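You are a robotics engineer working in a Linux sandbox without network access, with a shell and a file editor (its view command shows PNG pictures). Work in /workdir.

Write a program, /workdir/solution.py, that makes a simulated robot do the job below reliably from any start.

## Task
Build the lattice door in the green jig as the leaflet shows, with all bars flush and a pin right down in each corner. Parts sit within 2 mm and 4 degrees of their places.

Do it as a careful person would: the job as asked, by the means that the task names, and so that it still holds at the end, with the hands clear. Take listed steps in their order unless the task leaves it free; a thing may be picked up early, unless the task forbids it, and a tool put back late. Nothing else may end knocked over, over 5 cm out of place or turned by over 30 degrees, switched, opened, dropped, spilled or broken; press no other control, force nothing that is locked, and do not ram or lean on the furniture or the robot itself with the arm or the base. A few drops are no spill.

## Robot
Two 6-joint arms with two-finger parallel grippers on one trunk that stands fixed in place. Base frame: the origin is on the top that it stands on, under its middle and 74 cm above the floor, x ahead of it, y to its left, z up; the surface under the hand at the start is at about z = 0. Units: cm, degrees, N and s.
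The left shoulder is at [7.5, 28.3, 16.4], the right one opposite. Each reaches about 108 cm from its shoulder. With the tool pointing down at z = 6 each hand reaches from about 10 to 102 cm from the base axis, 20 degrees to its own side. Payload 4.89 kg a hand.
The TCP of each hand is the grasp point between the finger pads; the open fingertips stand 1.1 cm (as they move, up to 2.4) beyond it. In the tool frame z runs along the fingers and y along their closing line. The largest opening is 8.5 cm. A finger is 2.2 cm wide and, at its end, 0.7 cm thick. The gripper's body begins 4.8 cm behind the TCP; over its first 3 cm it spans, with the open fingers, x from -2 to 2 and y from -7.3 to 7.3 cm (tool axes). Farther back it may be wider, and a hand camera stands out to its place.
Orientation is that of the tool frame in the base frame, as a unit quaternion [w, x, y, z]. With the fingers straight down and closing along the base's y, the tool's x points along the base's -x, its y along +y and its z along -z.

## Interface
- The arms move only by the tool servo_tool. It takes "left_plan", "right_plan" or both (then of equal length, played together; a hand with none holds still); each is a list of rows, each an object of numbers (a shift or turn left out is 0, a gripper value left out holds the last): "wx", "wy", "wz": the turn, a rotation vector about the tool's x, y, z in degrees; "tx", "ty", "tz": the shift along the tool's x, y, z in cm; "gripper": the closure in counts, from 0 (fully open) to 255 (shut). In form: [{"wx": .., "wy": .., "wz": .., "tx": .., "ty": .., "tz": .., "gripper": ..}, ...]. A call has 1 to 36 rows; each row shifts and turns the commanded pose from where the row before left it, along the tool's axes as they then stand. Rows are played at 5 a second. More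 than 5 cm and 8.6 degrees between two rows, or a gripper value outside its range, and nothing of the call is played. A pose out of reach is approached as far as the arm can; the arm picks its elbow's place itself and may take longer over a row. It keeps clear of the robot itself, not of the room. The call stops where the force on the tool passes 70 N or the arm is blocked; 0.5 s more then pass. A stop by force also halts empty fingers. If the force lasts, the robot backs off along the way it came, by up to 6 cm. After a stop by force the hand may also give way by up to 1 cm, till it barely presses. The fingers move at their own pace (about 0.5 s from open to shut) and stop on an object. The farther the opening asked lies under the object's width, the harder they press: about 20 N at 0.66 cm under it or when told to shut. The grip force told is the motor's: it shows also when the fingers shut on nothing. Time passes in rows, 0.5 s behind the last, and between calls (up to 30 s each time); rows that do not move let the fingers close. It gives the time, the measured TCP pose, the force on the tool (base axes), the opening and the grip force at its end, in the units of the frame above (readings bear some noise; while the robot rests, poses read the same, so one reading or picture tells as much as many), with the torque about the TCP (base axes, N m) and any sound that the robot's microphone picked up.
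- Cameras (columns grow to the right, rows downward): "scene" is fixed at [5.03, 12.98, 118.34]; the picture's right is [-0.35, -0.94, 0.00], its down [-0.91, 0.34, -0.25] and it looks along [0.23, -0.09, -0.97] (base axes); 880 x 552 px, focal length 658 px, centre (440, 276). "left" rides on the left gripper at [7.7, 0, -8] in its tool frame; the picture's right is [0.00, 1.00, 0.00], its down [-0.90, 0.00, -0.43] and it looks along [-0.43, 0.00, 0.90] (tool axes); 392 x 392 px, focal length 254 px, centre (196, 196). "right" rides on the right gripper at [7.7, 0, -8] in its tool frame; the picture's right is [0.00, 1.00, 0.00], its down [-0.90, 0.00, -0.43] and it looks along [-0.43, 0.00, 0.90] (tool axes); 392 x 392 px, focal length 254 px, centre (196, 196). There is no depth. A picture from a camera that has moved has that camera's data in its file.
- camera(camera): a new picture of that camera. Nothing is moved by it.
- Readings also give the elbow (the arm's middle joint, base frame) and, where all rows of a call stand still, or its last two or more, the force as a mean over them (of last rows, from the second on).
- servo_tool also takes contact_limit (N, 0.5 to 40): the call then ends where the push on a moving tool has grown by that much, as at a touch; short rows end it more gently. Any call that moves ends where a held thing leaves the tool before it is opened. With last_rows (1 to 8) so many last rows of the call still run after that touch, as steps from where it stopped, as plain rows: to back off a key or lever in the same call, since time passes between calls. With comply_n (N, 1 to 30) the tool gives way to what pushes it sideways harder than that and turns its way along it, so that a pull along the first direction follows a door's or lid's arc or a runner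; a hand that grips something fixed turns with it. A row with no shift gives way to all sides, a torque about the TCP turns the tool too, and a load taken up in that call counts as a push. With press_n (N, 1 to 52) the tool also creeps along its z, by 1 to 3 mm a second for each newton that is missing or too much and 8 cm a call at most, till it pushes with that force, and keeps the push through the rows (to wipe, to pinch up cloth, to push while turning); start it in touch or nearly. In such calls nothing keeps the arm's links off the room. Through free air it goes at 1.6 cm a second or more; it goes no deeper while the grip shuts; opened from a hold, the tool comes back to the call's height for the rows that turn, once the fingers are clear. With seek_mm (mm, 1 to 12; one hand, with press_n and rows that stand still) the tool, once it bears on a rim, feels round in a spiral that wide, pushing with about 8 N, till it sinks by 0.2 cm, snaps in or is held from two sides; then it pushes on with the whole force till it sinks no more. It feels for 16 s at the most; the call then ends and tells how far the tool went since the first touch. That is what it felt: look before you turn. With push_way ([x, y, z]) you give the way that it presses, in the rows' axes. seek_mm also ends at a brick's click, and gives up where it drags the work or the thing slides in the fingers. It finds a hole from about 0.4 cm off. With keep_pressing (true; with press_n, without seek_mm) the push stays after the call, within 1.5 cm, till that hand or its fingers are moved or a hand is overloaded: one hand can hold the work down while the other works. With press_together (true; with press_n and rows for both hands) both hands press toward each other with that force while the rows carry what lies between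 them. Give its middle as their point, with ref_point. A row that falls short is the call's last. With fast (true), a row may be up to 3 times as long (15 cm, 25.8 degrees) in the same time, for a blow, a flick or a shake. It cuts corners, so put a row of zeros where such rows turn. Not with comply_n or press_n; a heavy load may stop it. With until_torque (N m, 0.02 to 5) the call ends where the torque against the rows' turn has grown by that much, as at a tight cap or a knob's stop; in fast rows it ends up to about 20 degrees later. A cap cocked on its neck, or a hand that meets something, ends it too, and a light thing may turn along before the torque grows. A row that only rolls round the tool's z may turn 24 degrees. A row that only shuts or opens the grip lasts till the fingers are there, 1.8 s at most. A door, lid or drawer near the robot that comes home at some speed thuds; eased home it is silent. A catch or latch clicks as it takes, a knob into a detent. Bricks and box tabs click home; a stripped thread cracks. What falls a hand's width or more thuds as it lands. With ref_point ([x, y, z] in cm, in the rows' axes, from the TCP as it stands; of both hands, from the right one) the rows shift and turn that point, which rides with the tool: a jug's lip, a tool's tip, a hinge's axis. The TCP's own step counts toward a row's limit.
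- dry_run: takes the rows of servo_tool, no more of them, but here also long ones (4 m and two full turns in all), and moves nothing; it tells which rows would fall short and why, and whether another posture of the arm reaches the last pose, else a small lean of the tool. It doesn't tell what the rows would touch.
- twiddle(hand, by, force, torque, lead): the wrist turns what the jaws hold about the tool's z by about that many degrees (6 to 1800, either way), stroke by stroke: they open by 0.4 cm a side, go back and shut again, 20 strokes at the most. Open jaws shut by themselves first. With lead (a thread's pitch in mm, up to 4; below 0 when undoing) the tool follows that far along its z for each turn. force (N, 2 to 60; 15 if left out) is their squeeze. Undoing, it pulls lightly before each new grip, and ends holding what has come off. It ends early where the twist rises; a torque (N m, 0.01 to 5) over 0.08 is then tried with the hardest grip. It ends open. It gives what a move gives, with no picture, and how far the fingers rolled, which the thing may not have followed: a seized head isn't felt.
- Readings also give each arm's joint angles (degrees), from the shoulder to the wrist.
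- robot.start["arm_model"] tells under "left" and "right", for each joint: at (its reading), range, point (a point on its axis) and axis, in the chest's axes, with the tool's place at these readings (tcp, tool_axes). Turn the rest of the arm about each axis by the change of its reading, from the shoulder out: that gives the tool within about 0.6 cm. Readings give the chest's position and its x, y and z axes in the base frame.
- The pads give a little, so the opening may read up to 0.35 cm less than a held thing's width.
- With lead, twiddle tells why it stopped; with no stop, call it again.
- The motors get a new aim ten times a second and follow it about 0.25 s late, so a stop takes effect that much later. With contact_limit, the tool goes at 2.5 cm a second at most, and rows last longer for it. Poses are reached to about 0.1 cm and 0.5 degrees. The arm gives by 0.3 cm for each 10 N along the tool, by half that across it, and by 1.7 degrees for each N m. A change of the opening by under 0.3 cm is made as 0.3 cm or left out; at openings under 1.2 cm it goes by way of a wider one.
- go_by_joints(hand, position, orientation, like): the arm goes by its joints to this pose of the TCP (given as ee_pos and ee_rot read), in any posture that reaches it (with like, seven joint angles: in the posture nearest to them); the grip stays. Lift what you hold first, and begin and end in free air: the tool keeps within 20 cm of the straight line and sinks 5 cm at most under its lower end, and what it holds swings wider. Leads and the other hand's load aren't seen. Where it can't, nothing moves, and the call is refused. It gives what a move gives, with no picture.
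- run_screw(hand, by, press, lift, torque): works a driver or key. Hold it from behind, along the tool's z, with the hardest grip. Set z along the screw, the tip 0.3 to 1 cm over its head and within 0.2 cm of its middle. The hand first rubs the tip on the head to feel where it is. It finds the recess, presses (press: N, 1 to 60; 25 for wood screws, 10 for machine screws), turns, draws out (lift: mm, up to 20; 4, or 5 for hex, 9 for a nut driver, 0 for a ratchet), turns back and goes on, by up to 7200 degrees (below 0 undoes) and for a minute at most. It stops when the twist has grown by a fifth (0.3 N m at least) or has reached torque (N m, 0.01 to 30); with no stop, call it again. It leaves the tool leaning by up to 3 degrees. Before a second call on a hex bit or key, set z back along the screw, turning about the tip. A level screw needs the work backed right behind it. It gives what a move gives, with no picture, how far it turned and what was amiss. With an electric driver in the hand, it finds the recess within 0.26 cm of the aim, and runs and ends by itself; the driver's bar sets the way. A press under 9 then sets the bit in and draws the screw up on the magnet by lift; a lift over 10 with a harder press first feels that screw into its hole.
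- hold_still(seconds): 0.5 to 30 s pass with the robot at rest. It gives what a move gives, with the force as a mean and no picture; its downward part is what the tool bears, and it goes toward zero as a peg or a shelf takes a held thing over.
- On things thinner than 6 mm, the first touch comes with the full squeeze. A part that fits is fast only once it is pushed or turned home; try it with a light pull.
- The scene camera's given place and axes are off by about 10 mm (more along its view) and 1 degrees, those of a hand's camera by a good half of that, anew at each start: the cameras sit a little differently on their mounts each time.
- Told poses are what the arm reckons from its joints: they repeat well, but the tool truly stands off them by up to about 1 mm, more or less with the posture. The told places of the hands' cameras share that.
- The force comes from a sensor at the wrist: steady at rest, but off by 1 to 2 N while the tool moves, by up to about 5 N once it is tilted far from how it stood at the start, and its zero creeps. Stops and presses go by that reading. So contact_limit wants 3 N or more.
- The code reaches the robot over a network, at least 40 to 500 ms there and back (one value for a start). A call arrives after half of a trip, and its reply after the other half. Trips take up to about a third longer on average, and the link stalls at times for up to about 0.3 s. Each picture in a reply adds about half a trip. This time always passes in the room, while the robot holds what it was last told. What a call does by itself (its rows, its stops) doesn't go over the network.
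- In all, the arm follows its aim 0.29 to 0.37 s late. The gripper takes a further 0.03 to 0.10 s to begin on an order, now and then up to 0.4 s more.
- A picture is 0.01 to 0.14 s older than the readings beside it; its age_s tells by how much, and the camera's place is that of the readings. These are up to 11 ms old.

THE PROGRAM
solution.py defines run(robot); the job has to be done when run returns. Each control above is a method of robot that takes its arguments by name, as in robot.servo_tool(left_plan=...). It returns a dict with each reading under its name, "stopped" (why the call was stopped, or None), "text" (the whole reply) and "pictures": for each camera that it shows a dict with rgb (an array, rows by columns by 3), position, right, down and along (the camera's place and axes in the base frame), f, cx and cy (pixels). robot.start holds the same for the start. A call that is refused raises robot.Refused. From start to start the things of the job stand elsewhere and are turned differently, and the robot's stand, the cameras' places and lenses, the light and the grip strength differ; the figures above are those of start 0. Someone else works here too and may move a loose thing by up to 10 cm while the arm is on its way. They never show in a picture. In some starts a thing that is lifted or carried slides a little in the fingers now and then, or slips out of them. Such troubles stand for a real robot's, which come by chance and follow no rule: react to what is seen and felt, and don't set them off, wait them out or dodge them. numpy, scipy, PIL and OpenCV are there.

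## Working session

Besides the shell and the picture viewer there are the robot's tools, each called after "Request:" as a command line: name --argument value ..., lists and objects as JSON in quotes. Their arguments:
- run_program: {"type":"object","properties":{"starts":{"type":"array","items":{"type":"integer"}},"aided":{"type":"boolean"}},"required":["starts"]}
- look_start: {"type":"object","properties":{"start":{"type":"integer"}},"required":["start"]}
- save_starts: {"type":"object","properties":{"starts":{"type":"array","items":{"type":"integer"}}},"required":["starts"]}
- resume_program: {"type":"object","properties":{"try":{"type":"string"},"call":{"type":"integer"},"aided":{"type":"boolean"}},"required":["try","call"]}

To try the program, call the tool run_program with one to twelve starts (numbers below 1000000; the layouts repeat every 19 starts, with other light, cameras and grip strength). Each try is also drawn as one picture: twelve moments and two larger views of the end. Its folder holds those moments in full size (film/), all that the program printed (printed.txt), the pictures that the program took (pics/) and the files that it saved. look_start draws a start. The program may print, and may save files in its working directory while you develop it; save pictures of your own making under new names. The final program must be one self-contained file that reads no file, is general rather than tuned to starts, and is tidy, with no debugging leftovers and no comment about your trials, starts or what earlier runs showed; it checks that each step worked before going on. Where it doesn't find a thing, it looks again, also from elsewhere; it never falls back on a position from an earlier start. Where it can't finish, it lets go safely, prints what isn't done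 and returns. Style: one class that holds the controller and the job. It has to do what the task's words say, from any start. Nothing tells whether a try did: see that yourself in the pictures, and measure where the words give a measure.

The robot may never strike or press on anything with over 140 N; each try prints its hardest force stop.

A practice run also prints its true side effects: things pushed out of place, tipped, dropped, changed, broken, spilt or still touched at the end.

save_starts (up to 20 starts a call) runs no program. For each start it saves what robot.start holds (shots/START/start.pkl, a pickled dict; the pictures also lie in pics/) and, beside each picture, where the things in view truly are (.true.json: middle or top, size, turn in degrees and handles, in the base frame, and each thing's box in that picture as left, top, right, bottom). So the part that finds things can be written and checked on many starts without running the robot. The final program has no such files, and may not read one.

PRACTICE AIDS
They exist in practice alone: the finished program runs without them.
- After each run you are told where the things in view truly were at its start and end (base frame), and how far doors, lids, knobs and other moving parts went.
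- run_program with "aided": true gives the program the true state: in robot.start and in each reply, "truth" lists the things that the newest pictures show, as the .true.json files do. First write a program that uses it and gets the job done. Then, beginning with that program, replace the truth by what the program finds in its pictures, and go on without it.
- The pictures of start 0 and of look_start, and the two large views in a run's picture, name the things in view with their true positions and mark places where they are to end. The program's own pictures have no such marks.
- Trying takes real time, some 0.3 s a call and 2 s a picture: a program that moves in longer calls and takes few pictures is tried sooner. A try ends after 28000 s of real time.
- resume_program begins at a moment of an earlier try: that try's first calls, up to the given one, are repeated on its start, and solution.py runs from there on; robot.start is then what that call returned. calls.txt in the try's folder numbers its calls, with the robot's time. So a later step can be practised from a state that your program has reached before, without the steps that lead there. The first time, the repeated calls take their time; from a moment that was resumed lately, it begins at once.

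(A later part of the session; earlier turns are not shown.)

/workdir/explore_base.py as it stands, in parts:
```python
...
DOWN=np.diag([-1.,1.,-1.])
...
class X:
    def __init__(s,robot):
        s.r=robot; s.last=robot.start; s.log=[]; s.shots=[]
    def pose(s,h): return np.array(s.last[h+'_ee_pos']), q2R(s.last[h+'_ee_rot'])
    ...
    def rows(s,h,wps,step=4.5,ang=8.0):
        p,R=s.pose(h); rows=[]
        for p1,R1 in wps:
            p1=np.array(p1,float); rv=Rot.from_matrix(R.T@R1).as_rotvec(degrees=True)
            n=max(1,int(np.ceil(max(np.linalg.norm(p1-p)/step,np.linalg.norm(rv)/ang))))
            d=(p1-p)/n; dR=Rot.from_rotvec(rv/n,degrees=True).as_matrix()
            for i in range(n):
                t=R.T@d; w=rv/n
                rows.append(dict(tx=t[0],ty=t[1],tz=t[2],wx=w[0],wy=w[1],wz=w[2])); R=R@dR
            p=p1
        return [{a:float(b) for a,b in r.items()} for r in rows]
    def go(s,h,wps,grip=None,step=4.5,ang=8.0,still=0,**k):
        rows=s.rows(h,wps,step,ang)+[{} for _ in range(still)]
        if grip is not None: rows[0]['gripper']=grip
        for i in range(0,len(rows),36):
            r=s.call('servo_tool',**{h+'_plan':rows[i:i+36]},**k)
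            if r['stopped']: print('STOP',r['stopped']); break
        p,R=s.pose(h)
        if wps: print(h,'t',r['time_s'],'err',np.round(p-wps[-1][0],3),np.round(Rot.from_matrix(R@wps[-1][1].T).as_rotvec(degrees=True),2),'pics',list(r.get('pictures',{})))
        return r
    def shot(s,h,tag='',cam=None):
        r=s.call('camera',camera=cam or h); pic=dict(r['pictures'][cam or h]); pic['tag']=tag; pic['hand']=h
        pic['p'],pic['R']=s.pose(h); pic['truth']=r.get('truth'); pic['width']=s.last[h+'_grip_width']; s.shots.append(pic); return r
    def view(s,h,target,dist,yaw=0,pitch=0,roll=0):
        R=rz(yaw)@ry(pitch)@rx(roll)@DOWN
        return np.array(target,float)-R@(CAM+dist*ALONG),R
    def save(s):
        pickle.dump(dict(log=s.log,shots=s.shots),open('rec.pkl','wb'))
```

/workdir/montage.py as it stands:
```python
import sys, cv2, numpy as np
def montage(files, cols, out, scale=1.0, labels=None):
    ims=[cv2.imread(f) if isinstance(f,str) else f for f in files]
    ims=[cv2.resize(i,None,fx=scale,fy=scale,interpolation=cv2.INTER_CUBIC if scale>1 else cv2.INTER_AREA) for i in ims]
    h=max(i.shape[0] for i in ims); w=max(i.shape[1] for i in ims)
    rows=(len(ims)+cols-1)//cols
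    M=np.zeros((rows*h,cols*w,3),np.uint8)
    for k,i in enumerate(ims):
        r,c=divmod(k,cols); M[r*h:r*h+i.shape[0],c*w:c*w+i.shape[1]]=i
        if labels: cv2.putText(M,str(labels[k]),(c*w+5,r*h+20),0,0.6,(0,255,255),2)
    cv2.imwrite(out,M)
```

```bash
cd /workdir; python3 -c "
from montage import *
import pickle
d=pickle.load(open('runs/002_start0/rec.pkl','rb'))
ims=[s['rgb'][::-1,::-1,::-1].copy() for s in d['shots'] if s['tag']=='leaf']
montage([i[60:330,50:340] for i in ims],4,'view/leaf.png',scale=1.7)
montage([s['rgb'][:,:,::-1].copy() for s in d['shots'] if s['tag']!='leaf'],2,'view/a.png',scale=2)
for l in d['log'][-3:-1]: print(l[2]['text'])
"
```

```text
left hand would fall short: row 1 (row 1: the arm would meet the other arm; short by 20.9 cm and 0.0 degrees; no clear posture reaches the last pose from here)
right hand would fall short: row 1 (row 1: the arm would meet the robot's body; short by 13.5 cm and 0.0 degrees; no clear posture reaches the last pose from here)
```

View /workdir/view/leaf.png

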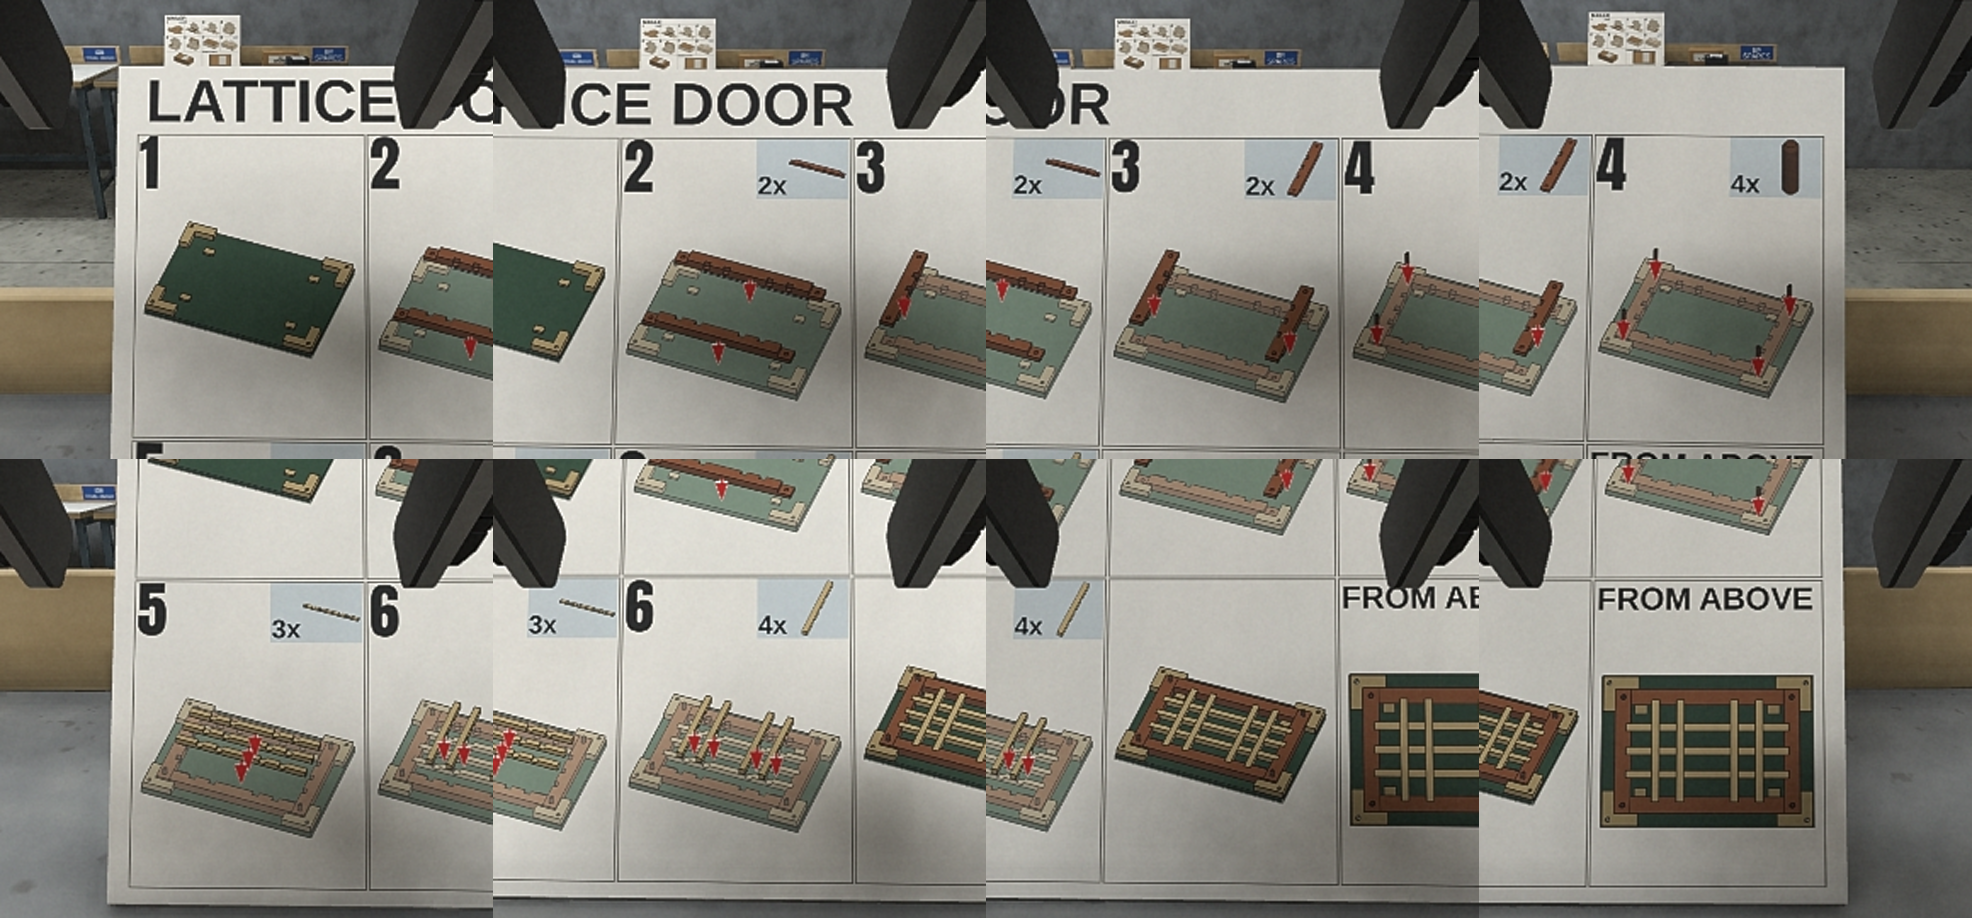

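View /workdir/view/a.png

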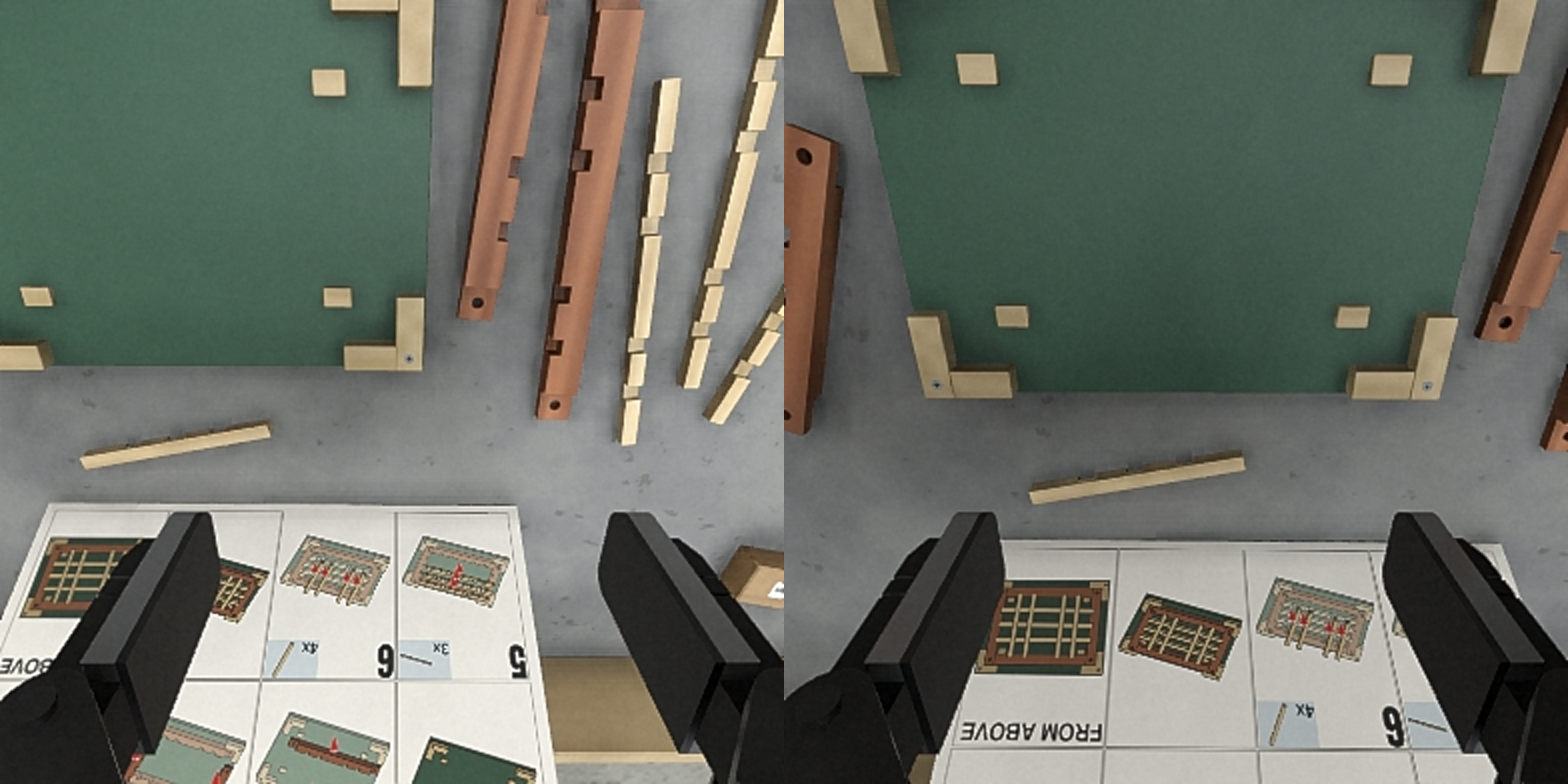

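```bash
cd /workdir; python3 - <<'E'
s=open('explore_base.py').read()
s=s.replace("s.r=robot; s.last=robot.start; s.log=[]; s.shots=[]","s.r=robot; s.last=robot.start; s.log=[]; s.shots=[]; s.cmd={h:s.pose(h) for h in ('left','right')}")
s=s.replace("p,R=s.pose(h); rows=[]","p,R=s.cmd[h]; rows=[]")
s=s.replace("            p=p1\n","            p=p1\n        s.cmd[h]=(p,R)\n")
s=s.replace("print('STOP',r['stopped']); break","print('STOP',r['stopped']); s.cmd[h]=s.pose(h); break")
s=s.replace(",'pics',list(r.get('pictures',{})))",",r[h+'_force'],r[h+'_grip_width'])")
open('explore_base.py','w').write(s)
E
cat explore_base.py > solution.py; cat >> solution.py <<'E'
def run(robot):
    x=X(robot)
    try:
        x.go('right',[([45,-50,30],DOWN)])
        J=np.array([36,9,1.])
        h='left'
        def v(h,t,d,yaw,pitch,tag):
            x.go(h,[x.view(h,t,d,yaw,pitch)],still=1); x.shot(h,tag)
        for yaw,pitch,d in ((0,10,36),(0,25,36),(60,15,36),(90,0,36),(90,25,30),(0,0,30),(-60,15,36),(-90,0,36),(-90,25,30)):
            v(h,J,d,yaw,pitch,'jig')
        for c in ([45,23,1],[45,-5,1],[27,-5,1],[27,23,1]):
            for yaw,pitch in ((-80,5),(0,25),(0,0),(70,0)):
                v(h,c,16,yaw,pitch,'corner')
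        for c in ([48,38,1],[41,38,1],[33,38,1],[25,38,1]):
            for yaw,pitch in ((80,0),(0,25),(-80,0)):
                v(h,c,16,yaw,pitch,'stile')
        for c in ([45,46,1],[35,46,1]):
            for yaw,pitch in ((-80,0),(0,25),(80,0)):
                v(h,c,15,yaw,pitch,'lbar')
        x.go('left',[([45,50,30],DOWN)])
        h='right'
        for c in ([47,-17,1],[40,-14,1],[34,-12,1],[36,-23,1]):
            for yaw,pitch in ((-90,-10),(0,25),(70,-10)):
                v(h,c,16,yaw,pitch,'rail')
        for c in ([24,-18,2],[26,-25,2]):
            for yaw,pitch in ((120,0),(90,25),(60,0)):
                v(h,c,15,yaw,pitch,'pin')
        for yaw,pitch,d in ((60,15,36),(90,0,36),(0,10,36),(0,25,36),(-60,15,36),(-90,0,36)):
            v(h,J,d,yaw,pitch,'jig')
        for g in (60,120,160,190,210,230,255):
            x.go(h,[],grip=g,still=4); x.shot(h,'grip%d'%g); print(g,x.last['right_grip_width'],x.last['right_finger_force'])
    finally: x.save()
E
```

```text
(no output)
```

Request:
run_program --starts '[0]'

```text
start 0: the program ran to its end; ended at 232 s after 150 calls; force stops 0; side effects: none; picture: runs/003_start0/film.png
truly, at the start (base frame, cm): long frame stile middle [28.6, 32.2, 0.9], turned 175.0 degrees; short frame rail middle [40.6, -14.2, 0.9], turned -22.0 degrees; long frame stile middle [37.0, 38.0, 0.9], turned 0.0 degrees; short frame rail middle [9.5, -22.0, 0.9], turned 107.0 degrees; long lattice bar middle [41.1, 43.2, 0.6], turned -174.0 degrees; long lattice bar middle [35.8, 48.1, 0.6], turned 2.0 degrees; long lattice bar middle [39.5, 55.0, 0.6], turned -16.0 degrees; short lattice bar middle [34.7, -21.8, 0.6], turned 1.0 degrees; short lattice bar middle [39.5, -26.2, 0.6], turned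 6.0 degrees; short lattice bar middle [35.0, -39.6, 0.6], turned 104.0 degrees; short lattice bar middle [54.5, 6.6, 0.6], turned 101.0 degrees; corner pin middle [24.0, -15.6, 2.0], turned -90.0 degrees; corner pin middle [24.0, -19.2, 2.0], turned -90.0 degrees; corner pin middle [26.3, -24.8, 1.6], turned 102.0 degrees; corner pin middle [20.1, -33.5, 1.6], turned -59.0 degrees; leaflet middle [70.5, 15.0, 13.3], turned -90.0 degrees
truly, at the end (base frame, cm): long frame stile middle [28.6, 32.2, 0.9], turned 175.0 degrees; short frame rail middle [40.6, -14.2, 0.9], turned -22.0 degrees; long frame stile middle [37.0, 38.0, 0.9], turned 0.0 degrees; short frame rail middle [9.5, -22.0, 0.9], turned 107.0 degrees; long lattice bar middle [41.1, 43.2, 0.6], turned -174.0 degrees; long lattice bar middle [35.8, 48.1, 0.6], turned 2.0 degrees; long lattice bar middle [39.5, 55.0, 0.6], turned -16.0 degrees; short lattice bar middle [34.7, -21.8, 0.6], turned 1.0 degrees; short lattice bar middle [39.5, -26.2, 0.6], turned 6.0 degrees; short lattice bar middle [35.0, -39.6, 0.6], turned 104.0 degrees; short lattice bar middle [54.5, 6.6, 0.6], turned 101.0 degrees; corner pin middle [24.0, -15.6, 2.0], turned -90.0 degrees; corner pin middle [24.0, -19.2, 2.0], turned -90.0 degrees; corner pin middle [26.3, -24.8, 1.6], turned 102.0 degrees; corner pin middle [20.1, -33.5, 1.6], turned -59.0 degrees; leaflet middle [70.5, 15.0, 13.3], turned -90.0 degrees
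 -0.56 -67.26] [0.3, -0.4, -0.4] 8.53
left t 132.2 err [  2.643 -13.759  -0.105] [ -0.39  -0.47 -67.23] [-0.1, -0.9, -0.2] 8.53
left t 135.6 err [  1.804 -17.54   -0.077] [ -0.14  -0.5  -67.41] [-0.1, -2.1, 1.3] 8.53
left t 139.0 err [  4.933 -15.211  -0.095] [ -0.56  -0.47 -67.26] [0.1, -0.8, 0.4] 8.53
left t 142.2 err [  1.32 -25.73  -0.03] [ -0.36  -0.49 -67.41] [-0.3, 0.3, -0.1] 8.53
right t 145.6 err [-0.01   0.018 -0.042] [0.1  0.17 0.07] [-0.1, -0.9, -0.5] 8.53
right t 149.1 err [-0.018 -0.02  -0.007] [0.16 0.07 0.2 ] [-1.0, -1.2, -1.2] 8.53
right t 152.3 err [-0.033 -0.067 -0.012] [ 0.01 -0.23  0.2 ] [0.5, 0.0, -0.8] 8.53
right t 157.5 err [-0.05  -0.002 -0.042] [-0.06 -0.01 -0.08] [0.3, -0.5, -0.5] 8.53
right t 161.1 err [-0.078 -0.02  -0.007] [-0.14  0.18 -0.09] [-0.9, -0.7, -1.0] 8.53
right t 164.3 err [-0.053 -0.057  0.058] [ 0.1  -0.15  0.05] [0.4, -0.3, -0.9] 8.53
right t 169.5 err [-0.07  -0.092  0.038] [-0.14 -0.26 -0.22] [0.4, -0.7, -0.8] 8.53
right t 173.0 err [-0.108 -0.08   0.033] [ 0.   -0.29  0.  ] [-0.8, -1.2, -1.0] 8.53
right t 176.2 err [-0.053 -0.117  0.048] [-0.24 -0.25 -0.06] [0.0, 0.4, -1.1] 8.53
right t 181.4 err [-0.15  -0.072  0.008] [-0.06 -0.33 -0.05] [-0.2, -0.3, -0.5] 8.53
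right t 185.2 err [-0.118 -0.13   0.033] [-0.2  -0.18  0.16] [-0.9, -0.9, -0.9] 8.53
right t 188.3 err [-0.143 -0.097  0.068] [-0.27 -0.42  0.02] [0.2, -0.3, -0.4] 8.53
right t 190.9 err [-0.155 -0.163 -0.005] [-0.13 -0.45 -0.  ] [0.3, -0.3, -0.4] 8.53
right t 193.1 err [-0.12  -0.076 -0.007] [-0.08 -0.43 -0.07] [-0.5, -1.0, -1.0] 8.53
right t 195.3 err [-0.155 -0.073 -0.025] [-0.03 -0.41  0.  ] [0.2, -0.3, -1.0] 8.53
right t 198.1 err [-0.135 -0.083 -0.035] [ 0.03 -0.41 -0.1 ] [-0.3, 0.1, -0.8] 8.53
right t 200.2 err [-0.13  -0.086  0.033] [-0.   -0.51 -0.05] [-1.0, -1.0, -0.9] 8.53
right t 202.4 err [-0.075 -0.083 -0.005] [-0.14 -0.21 -0.1 ] [0.2, -0.2, -1.0] 8.53
right t 205.4 err [-0.254  0.005  0.013] [-0.26 -0.14  0.2 ] [-0.3, -0.8, -1.1] 8.53
right t 207.6 err [-0.25  -0.07  -0.018] [-0.08 -0.24  0.  ] [-0.4, -0.1, -0.5] 8.53
right t 211.2 err [-0.244 -0.03  -0.097] [ 0.01 -0.36  0.11] [0.1, -1.0, -0.4] 8.53
right t 212.8 err [-0.276 -0.06   0.02 ] [-0.27 -0.29 -0.17] [-1.1, -1.3, -0.5] 8.53
right t 215.5 err [-0.224 -0.015 -0.017] [ 0.06 -0.31  0.06] [0.7, -0.4, -1.1] 8.53
right t 217.7 err [-0.22  -0.05  -0.028] [-0.32 -0.49  0.16] [0.1, -0.3, -0.6] 8.53
60 6.51 0.0
120 4.51 0.0
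160 3.21 0.1
190 2.19 0.0
210 1.51 0.0
230 0.84 0.0
255 0.0 15.4
```

```bash
cd /workdir; head -45 runs/003_start0/printed.txt; python3 -c "
import pickle
d=pickle.load(open('runs/003_start0/rec.pkl','rb'))
n=0
for l in d['log']:
    if l[0]=='servo_tool':
        t=l[2]['text'].split('\n')
        ex=[a for a in t if not any(a.startswith(k) for k in ('time_s','left_','right_','chest'))]
        n+=1
        if n<30: print(n,l[2]['left_joint angles'],ex)
"
```

```text
right t 2.6 err [-0.02 -0.07 -0.01] [ 0.23 -0.11  0.  ] [0.3, -0.1, -0.1] 8.53
left t 5.2 err [-0.014  0.01   0.003] [-0.11 -0.02  0.01] [1.5, -0.6, 0.0] 8.53
left t 6.8 err [0.014 0.09  0.02 ] [-0.22 -0.04  0.05] [1.3, -1.6, 0.6] 8.53
left t 9.6 err [0.006 0.055 0.053] [-0.15  0.3  -0.12] [1.1, 0.3, -0.1] 8.53
left t 11.7 err [-0.04   0.     0.072] [-0.08 -0.08  0.16] [0.0, 0.3, -0.2] 8.53
left t 13.7 err [-0.05   0.015  0.011] [ 0.09 -0.1  -0.06] [1.1, 1.0, -0.4] 8.53
left t 17.3 err [0.02 0.01 0.07] [ 0.11 -0.11 -0.11] [0.4, -0.3, -0.2] 8.53
left t 20.1 err [0.036 0.025 0.073] [-0.01  0.25  0.12] [-0.4, -2.3, -0.2] 8.53
left t 22.2 err [ 0.01  -0.01   0.082] [-0.16 -0.    0.16] [-0.7, -0.5, 0.3] 8.53
left t 24.2 err [-0.01   0.015  0.041] [-0.25 -0.06 -0.1 ] [-0.7, -1.3, 0.7] 8.53
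left t 26.6 err [0.001 0.028 0.048] [-0.04 -0.03 -0.1 ] [-0.8, -0.7, -0.1] 8.53
left t 30.0 err [-0.008 -0.01   0.003] [ 0.14 -0.04  0.09] [1.9, -2.1, 1.1] 8.53
left t 32.0 err [-0.04   0.01   0.072] [ 0.11 -0.11  0.  ] [-0.1, -0.1, -0.7] 8.53
left t 34.9 err [-0.02  -0.031  0.012] [0.19 0.13 0.05] [0.4, -1.0, -0.3] 8.53
left t 39.9 err [-0.039 -0.002  0.058] [-0.   -0.36 -0.02] [-0.2, -0.5, -0.3] 8.53
left t 43.3 err [-0.018  0.01   0.123] [0.02 0.07 0.11] [1.2, -2.1, 1.2] 8.53
left t 45.3 err [0.05  0.08  0.082] [-0.23 -0.11  0.  ] [0.1, -0.7, -0.1] 8.53
left t 48.3 err [ 0.04  -0.001  0.112] [ 0.04 -0.25  0.05] [0.1, -0.5, -0.6] 8.53
left t 53.2 err [0.031 0.028 0.088] [-0.19 -0.05  0.15] [0.3, -0.6, -0.3] 8.53
left t 56.6 err [ 0.002 -0.06   0.073] [-0.29 -0.04  0.3 ] [1.3, -1.8, 1.4] 8.53
left t 58.6 err [ 0.06  -0.06   0.082] [-0.34  0.    0.23] [-0.4, -0.3, -0.1] 8.53
left t 61.6 err [ 0.05  -0.041  0.082] [-0.12 -0.23  0.21] [-0.5, -0.8, -0.2] 8.53
left t 66.6 err [-0.049 -0.052 -0.062] [-0.28  0.02  0.23] [-0.2, -0.9, 0.0] 8.53
left t 69.9 err [ 0.002 -0.09  -0.027] [-0.26 -0.18  0.41] [1.7, -1.5, 0.5] 8.53
left t 71.9 err [ 0.02  -0.11   0.002] [-0.34 -0.34  0.34] [0.1, -0.3, -0.5] 8.53
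left t 74.9 err [-0.    -0.111 -0.048] [-0.09 -0.07  0.46] [-0.2, -0.6, -0.6] 8.53
left t 77.3 err [-0.032  0.032 -0.078] [-0.09 -0.07  0.34] [-0.2, -0.6, 0.1] 8.53
left t 80.7 err [-0.038  0.02  -0.077] [-0.22 -0.04  0.05] [1.9, -2.1, 1.0] 8.53
left t 84.1 err [-0.052 -0.032 -0.098] [-0.06 -0.25  0.39] [0.3, -0.2, -0.2] 8.53
left t 89.2 err [-0.092 -0.028 -0.108] [-0.26 -0.22  0.34] [0.3, -0.3, 0.6] 8.53
left t 92.6 err [-0.038 -0.06  -0.107] [-0.56 -0.29  0.12] [1.4, -1.8, 1.0] 8.53
left t 96.0 err [-0.072 -0.082 -0.098] [-0.4  -0.12  0.14] [0.4, -0.9, -0.4] 8.53
left t 101.2 err [-0.022 -0.078 -0.098] [-0.35 -0.29  0.02] [-0.2, -0.6, -0.2] 8.53
left t 104.5 err [-0.108 -0.09  -0.077] [-0.53 -0.04  0.24] [1.9, -1.9, 0.7] 8.53
left t 108.0 err [-0.082 -0.092 -0.168] [-0.38 -0.28  0.23] [-0.4, -0.1, -0.3] 8.53
left t 111.3 err [ 3.238 -0.778 -0.168] [ -0.31  -0.58 -67.26] [0.2, -0.6, 0.0] 8.53
left t 114.7 err [ 0.492 -3.31  -0.087] [ -0.47  -0.41 -67.18] [-0.4, -2.3, 1.0] 8.53
left t 118.1 err [ 1.828  0.158 -0.148] [ -0.3   -0.54 -67.37] [-0.1, -0.7, -0.3] 8.53
left t 120.3 err [-3.5370e+00 -2.2999e+01 -1.5000e-02] [ -0.31  -0.37 -67.37] [-0.2, 0.4, 0.0] 8.53
left t 123.6 err [ -4.326 -26.69    0.053] [ -0.26  -0.65 -67.34] [-0.7, -2.5, 0.9] 8.53
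left t 127.0 err [-1.2370e+00 -2.4501e+01 -1.5000e-02] [ -0.48  -0.56 -67.26] [0.3, -0.4, -0.4] 8.53
left t 132.2 err [  2.643 -13.759  -0.105] [ -0.39  -0.47 -67.23] [-0.1, -0.9, -0.2] 8.53
left t 135.6 err [  1.804 -17.54   -0.077] [ -0.14  -0.5  -67.41] [-0.1, -2.1, 1.3] 8.53
left t 139.0 err [  4.933 -15.211  -0.095] [ -0.56  -0.47 -67.26] [0.1, -0.8, 0.4] 8.53
left t 142.2 err [  1.32 -25.73  -0.03] [ -0.36  -0.49 -67.41] [-0.3, 0.3, -0.1] 8.53
1 [-6.1, -5.6, 0.0, 96.4, 90.8, 90.0, -6.1] ["right joints allow a turn about the tool's z of: [200.0, -140.0]"]
2 [29.7, -7.4, 0.0, 107.3, 91.2, 85.0, 29.3] ["left joints allow a turn about the tool's z of: [200.0, -140.0]"]
3 [22.8, 6.7, 0.0, 92.4, 75.9, 80.4, 20.8] ["left joints allow a turn about the tool's z of: [190.0, -150.0]"]
4 [23.1, -9.7, 0.0, 111.3, 99.5, 74.9, 82.7] ["left joints allow a turn about the tool's z of: [250.0, -90.0]"]
5 [38.4, 0.9, 0.0, 102.7, 103.7, 90.0, 128.5] ["left joints allow a turn about the tool's z of: [300.0, -40.0]"]
6 [10.9, -17.8, 0.0, 130.7, 118.0, 65.5, 101.9] ["left joints allow a turn about the tool's z of: [270.0, -70.0]"]
7 [34.2, -10.4, 0.0, 121.1, 110.8, 90.1, 34.1] ["left joints allow a turn about the tool's z of: [210.0, -140.0]"]
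8 [33.2, -0.8, 0.0, 100.2, 85.8, 96.6, -26.0] ["left joints allow a turn about the tool's z of: [150.0, -200.0]"]
9 [20.0, -15.9, 0.0, 117.0, 101.1, 89.8, -69.9] ["left joints allow a turn about the tool's z of: [100.0, -240.0]"]
10 [43.2, 9.6, 0.0, 99.5, 91.6, 107.9, -44.1] ["left joints allow a turn about the tool's z of: [130.0, -220.0]"]
11 [12.4, 6.5, 0.0, 126.5, 131.1, 94.7, -67.6] ["left joints allow a turn about the tool's z of: [100.0, -240.0]"]
12 [6.0, 19.5, 0.0, 107.9, 102.5, 87.5, 5.5] ["left joints allow a turn about the tool's z of: [180.0, -170.0]"]
13 [7.9, 4.9, 0.0, 128.7, 133.7, 90.1, 7.9] ["left joints allow a turn about the tool's z of: [180.0, -160.0]"]
14 [7.0, 4.0, 0.0, 129.8, 133.6, 90.1, 77.0] ["left joints allow a turn about the tool's z of: [250.0, -90.0]"]
15 [39.9, 28.1, 0.0, 95.6, 120.1, 93.4, -40.0] ["left joints allow a turn about the tool's z of: [130.0, -210.0]"]
16 [30.8, 36.6, 0.0, 81.1, 95.8, 77.4, 28.4] ["left joints allow a turn about the tool's z of: [200.0, -140.0]"]
17 [37.1, 25.5, 0.0, 100.5, 126.1, 89.9, 37.0] ["left joints allow a turn about the tool's z of: [210.0, -130.0]"]
18 [36.9, 24.5, 0.0, 102.0, 126.7, 90.2, 107.0] ["left joints allow a turn about the tool's z of: [280.0, -60.0]"]
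19 [52.7, 17.4, 0.0, 111.6, 124.8, 92.3, -27.0] ["left joints allow a turn about the tool's z of: [140.0, -200.0]"]
20 [40.2, 22.5, 0.0, 105.0, 108.1, 73.9, 37.7] ["left joints allow a turn about the tool's z of: [210.0, -130.0]"]
21 [50.0, 14.4, 0.0, 116.9, 131.5, 89.8, 50.2] ["left joints allow a turn about the tool's z of: [220.0, -120.0]"]
22 [50.1, 13.3, 0.0, 118.3, 131.9, 90.2, 120.2] ["left joints allow a turn about the tool's z of: [290.0, -50.0]"]
23 [20.5, -16.2, 0.0, 146.5, 127.8, 94.0, -59.2] ["left joints allow a turn about the tool's z of: [110.0, -230.0]"]
24 [8.8, -1.4, 0.0, 133.6, 107.6, 85.9, 8.2] ["left joints allow a turn about the tool's z of: [180.0, -160.0]"]
25 [13.4, -20.7, 0.0, 149.5, 129.2, 89.7, 13.7] ["left joints allow a turn about the tool's z of: [180.0, -160.0]"]
26 [12.3, -22.5, 0.0, 150.4, 128.0, 90.0, 82.6] ["left joints allow a turn about the tool's z of: [250.0, -90.0]"]
27 [-14.3, 2.5, 0.0, 131.6, 134.1, 89.9, 66.0] ["left joints allow a turn about the tool's z of: [240.0, -110.0]"]
28 [-9.9, 19.3, 0.0, 108.4, 103.1, 94.0, -8.9] ["left joints allow a turn about the tool's z of: [160.0, -180.0]"]
29 [-12.0, 2.7, 0.0, 131.5, 134.3, 89.8, -91.5] ["left joints allow a turn about the tool's z of: [80.0, -260.0]"]
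```

```bash
cd /workdir; python3 -c "
import pickle, numpy as np
d=pickle.load(open('runs/003_start0/rec.pkl','rb'))
n=0
for l in d['log']:
    if l[0]=='servo_tool':
        t=l[2]['text'].split('\n')
        ex=[a for a in t if not any(a.startswith(k) for k in ('time_s','left_','right_','chest'))]
        n+=1
        if 34<n<40: print(n,l[2]['left_ee_pos'],l[2]['left_joint angles'],ex,l[2]['stopped'],list(l[2].keys())[-5:])
from scipy.spatial.transform import Rotation as Rot
np.set_printoptions(precision=3,suppress=True,linewidth=150)
for s in d['shots'][:12]+d['shots'][-10:]:
    Rc=np.array([s['right'],s['down'],s['along']]).T
    Rt=s['R'].T@Rc
    print(s['hand'],s['R'].T@(s['position']-s['p']),Rot.from_matrix(Rt).as_rotvec(degrees=True),s['age_s'])
"
python3 -c "
from montage import *
import pickle
d=pickle.load(open('/workdir/runs/003_start0/rec.pkl','rb'))
S=d['shots']
def m(idx,out,cols=4,sc=1.25): montage([S[i]['rgb'][:,:,::-1].copy() for i in idx],cols,'/workdir/view/'+out,scale=sc,labels=idx)
print([(i,s['tag']) for i,s in enumerate(S)])
m([9,10,11,12,17,18,19,20],'a.png')
m([25,26,27,28,29,30,43,44,45,46,47,48],'b.png')
m([52,53,54,55,56,57,58,59,60,69,71,73],'c.png')
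"
```

```text
35 [33.06, 37.1, 7.28] [-19.2, -24.1, 0.0, 151.3, 127.4, 89.6, -99.0] ["left joints allow a turn about the tool's z of: [70.0, -270.0]"] None ['right_joint angles', 'right_elbow', "left joints allow a turn about the tool's z of", 'chest position', 'chest axes']
36 [28.38, 38.03, 7.28] [-26.7, -38.7, 0.0, 156.1, 117.4, 89.4, -13.9] ["left hand out of reach, approached as far as the arm can: row 12 (row 12: the arm would meet the robot's body; short by 0.2 cm and 4.0 degrees)", "left joints allow a turn about the tool's z of: [160.0, 0.0]"] None ['right_joint angles', 'right_elbow', "left joints allow a turn about the tool's z of", 'chest position', 'chest axes']
37 [28.96, 34.69, 6.41] [6.4, -12.8, 0.0, 146.7, 121.4, 111.0, -58.5] ["left joints allow a turn about the tool's z of: [110.0, -230.0]"] None ['right_joint angles', 'right_elbow', "left joints allow a turn about the tool's z of", 'chest position', 'chest axes']
38 [26.97, 37.35, 7.3] [-27.0, -43.7, 0.0, 157.2, 113.4, 89.4, -174.4] ["left joints allow a turn about the tool's z of: [0.0, -140.0]"] None ['right_joint angles', 'right_elbow', "left joints allow a turn about the tool's z of", 'chest position', 'chest axes']
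39 [41.68, 21.77, 6.53] [10.2, 1.8, 0.0, 134.2, 136.3, 89.6, -137.2] ["left joints allow a turn about the tool's z of: [30.0, -310.0]"] None ['right_joint angles', 'right_elbow', "left joints allow a turn about the tool's z of", 'chest position', 'chest axes']
left [ 7.723  0.023 -7.82 ] [-20.025 -19.941  88.359] 0.028
left [ 7.667 -0.007 -7.848] [-20.043 -19.854  88.446] 0.026
left [ 7.675  0.058 -7.855] [-20.046 -20.035  88.47 ] 0.019
left [ 7.691  0.061 -7.829] [-19.955 -20.074  88.464] 0.042
left [ 7.629  0.049 -7.88 ] [-20.124 -19.989  88.41 ] 0.031
left [ 7.764  0.05  -7.835] [-20.016 -19.976  88.388] 0.028
left [ 7.708 -0.043 -7.861] [-20.075 -19.898  88.472] 0.021
left [ 7.698 -0.058 -7.792] [-19.946 -19.906  88.388] 0.034
left [ 7.635 -0.075 -7.844] [-19.879 -19.934  88.359] 0.024
left [ 7.674 -0.06  -7.876] [-19.849 -19.941  88.437] 0.025
left [ 7.685  0.03  -7.839] [-19.979 -19.905  88.489] 0.044
left [ 7.724 -0.024 -7.826] [-20.042 -19.908  88.447] 0.033
right [ 7.606 -0.041 -8.014] [-20.054 -19.892  88.425] 0.047
right [ 7.606  0.011 -7.962] [-19.954 -19.965  88.336] 0.04
right [ 7.645  0.029 -7.964] [-19.906 -19.856  88.499] 0.02
right [ 7.668  0.019 -7.952] [-20.011 -19.967  88.471] 0.023
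right [ 7.668  0.019 -7.952] [-20.011 -19.967  88.469] 0.045
right [ 7.668  0.029 -7.952] [-20.019 -19.965  88.468] 0.034
right [ 7.668  0.019 -7.952] [-20.019 -19.969  88.468] 0.024
right [ 7.668  0.019 -7.952] [-20.021 -19.967  88.468] 0.023
right [ 7.668  0.019 -7.952] [-20.021 -19.967  88.468] 0.045
right [ 7.658  0.019 -7.952] [-20.021 -19.967  88.468] 0.034
[(0, 'jig'), (1, 'jig'), (2, 'jig'), (3, 'jig'), (4, 'jig'), (5, 'jig'), (6, 'jig'), (7, 'jig'), (8, 'jig'), (9, 'corner'), (10, 'corner'), (11, 'corner'), (12, 'corner'), (13, 'corner'), (14, 'corner'), (15, 'corner'), (16, 'corner'), (17, 'corner'), (18, 'corner'), (19, 'corner'), (20, 'corner'), (21, 'corner'), (22, 'corner'), (23, 'corner'), (24, 'corner'), (25, 'stile'), (26, 'stile'), (27, 'stile'), (28, 'stile'), (29, 'stile'), (30, 'stile'), (31, 'stile'), (32, 'stile'), (33, 'stile'), (34, 'stile'), (35, 'stile'), (36, 'stile'), (37, 'lbar'), (38, 'lbar'), (39, 'lbar'), (40, 'lbar'), (41, 'lbar'), (42, 'lbar'), (43, 'rail'), (44, 'rail'), (45, 'rail'), (46, 'rail'), (47, 'rail'), (48, 'rail'), (49, 'rail'), (50, 'rail'), (51, 'rail'), (52, 'rail'), (53, 'rail'), (54, 'rail'), (55, 'pin'), (56, 'pin'), (57, 'pin'), (58, 'pin'), (59, 'pin'), (60, 'pin'), (61, 'jig'), (62, 'jig'), (63, 'jig'), (64, 'jig'), (65, 'jig'), (66, 'jig'), (67, 'grip60'), (68, 'grip120'), (69, 'grip160'), (70, 'grip190'), (71, 'grip210'), (72, 'grip230'), (73, 'grip255')]
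```

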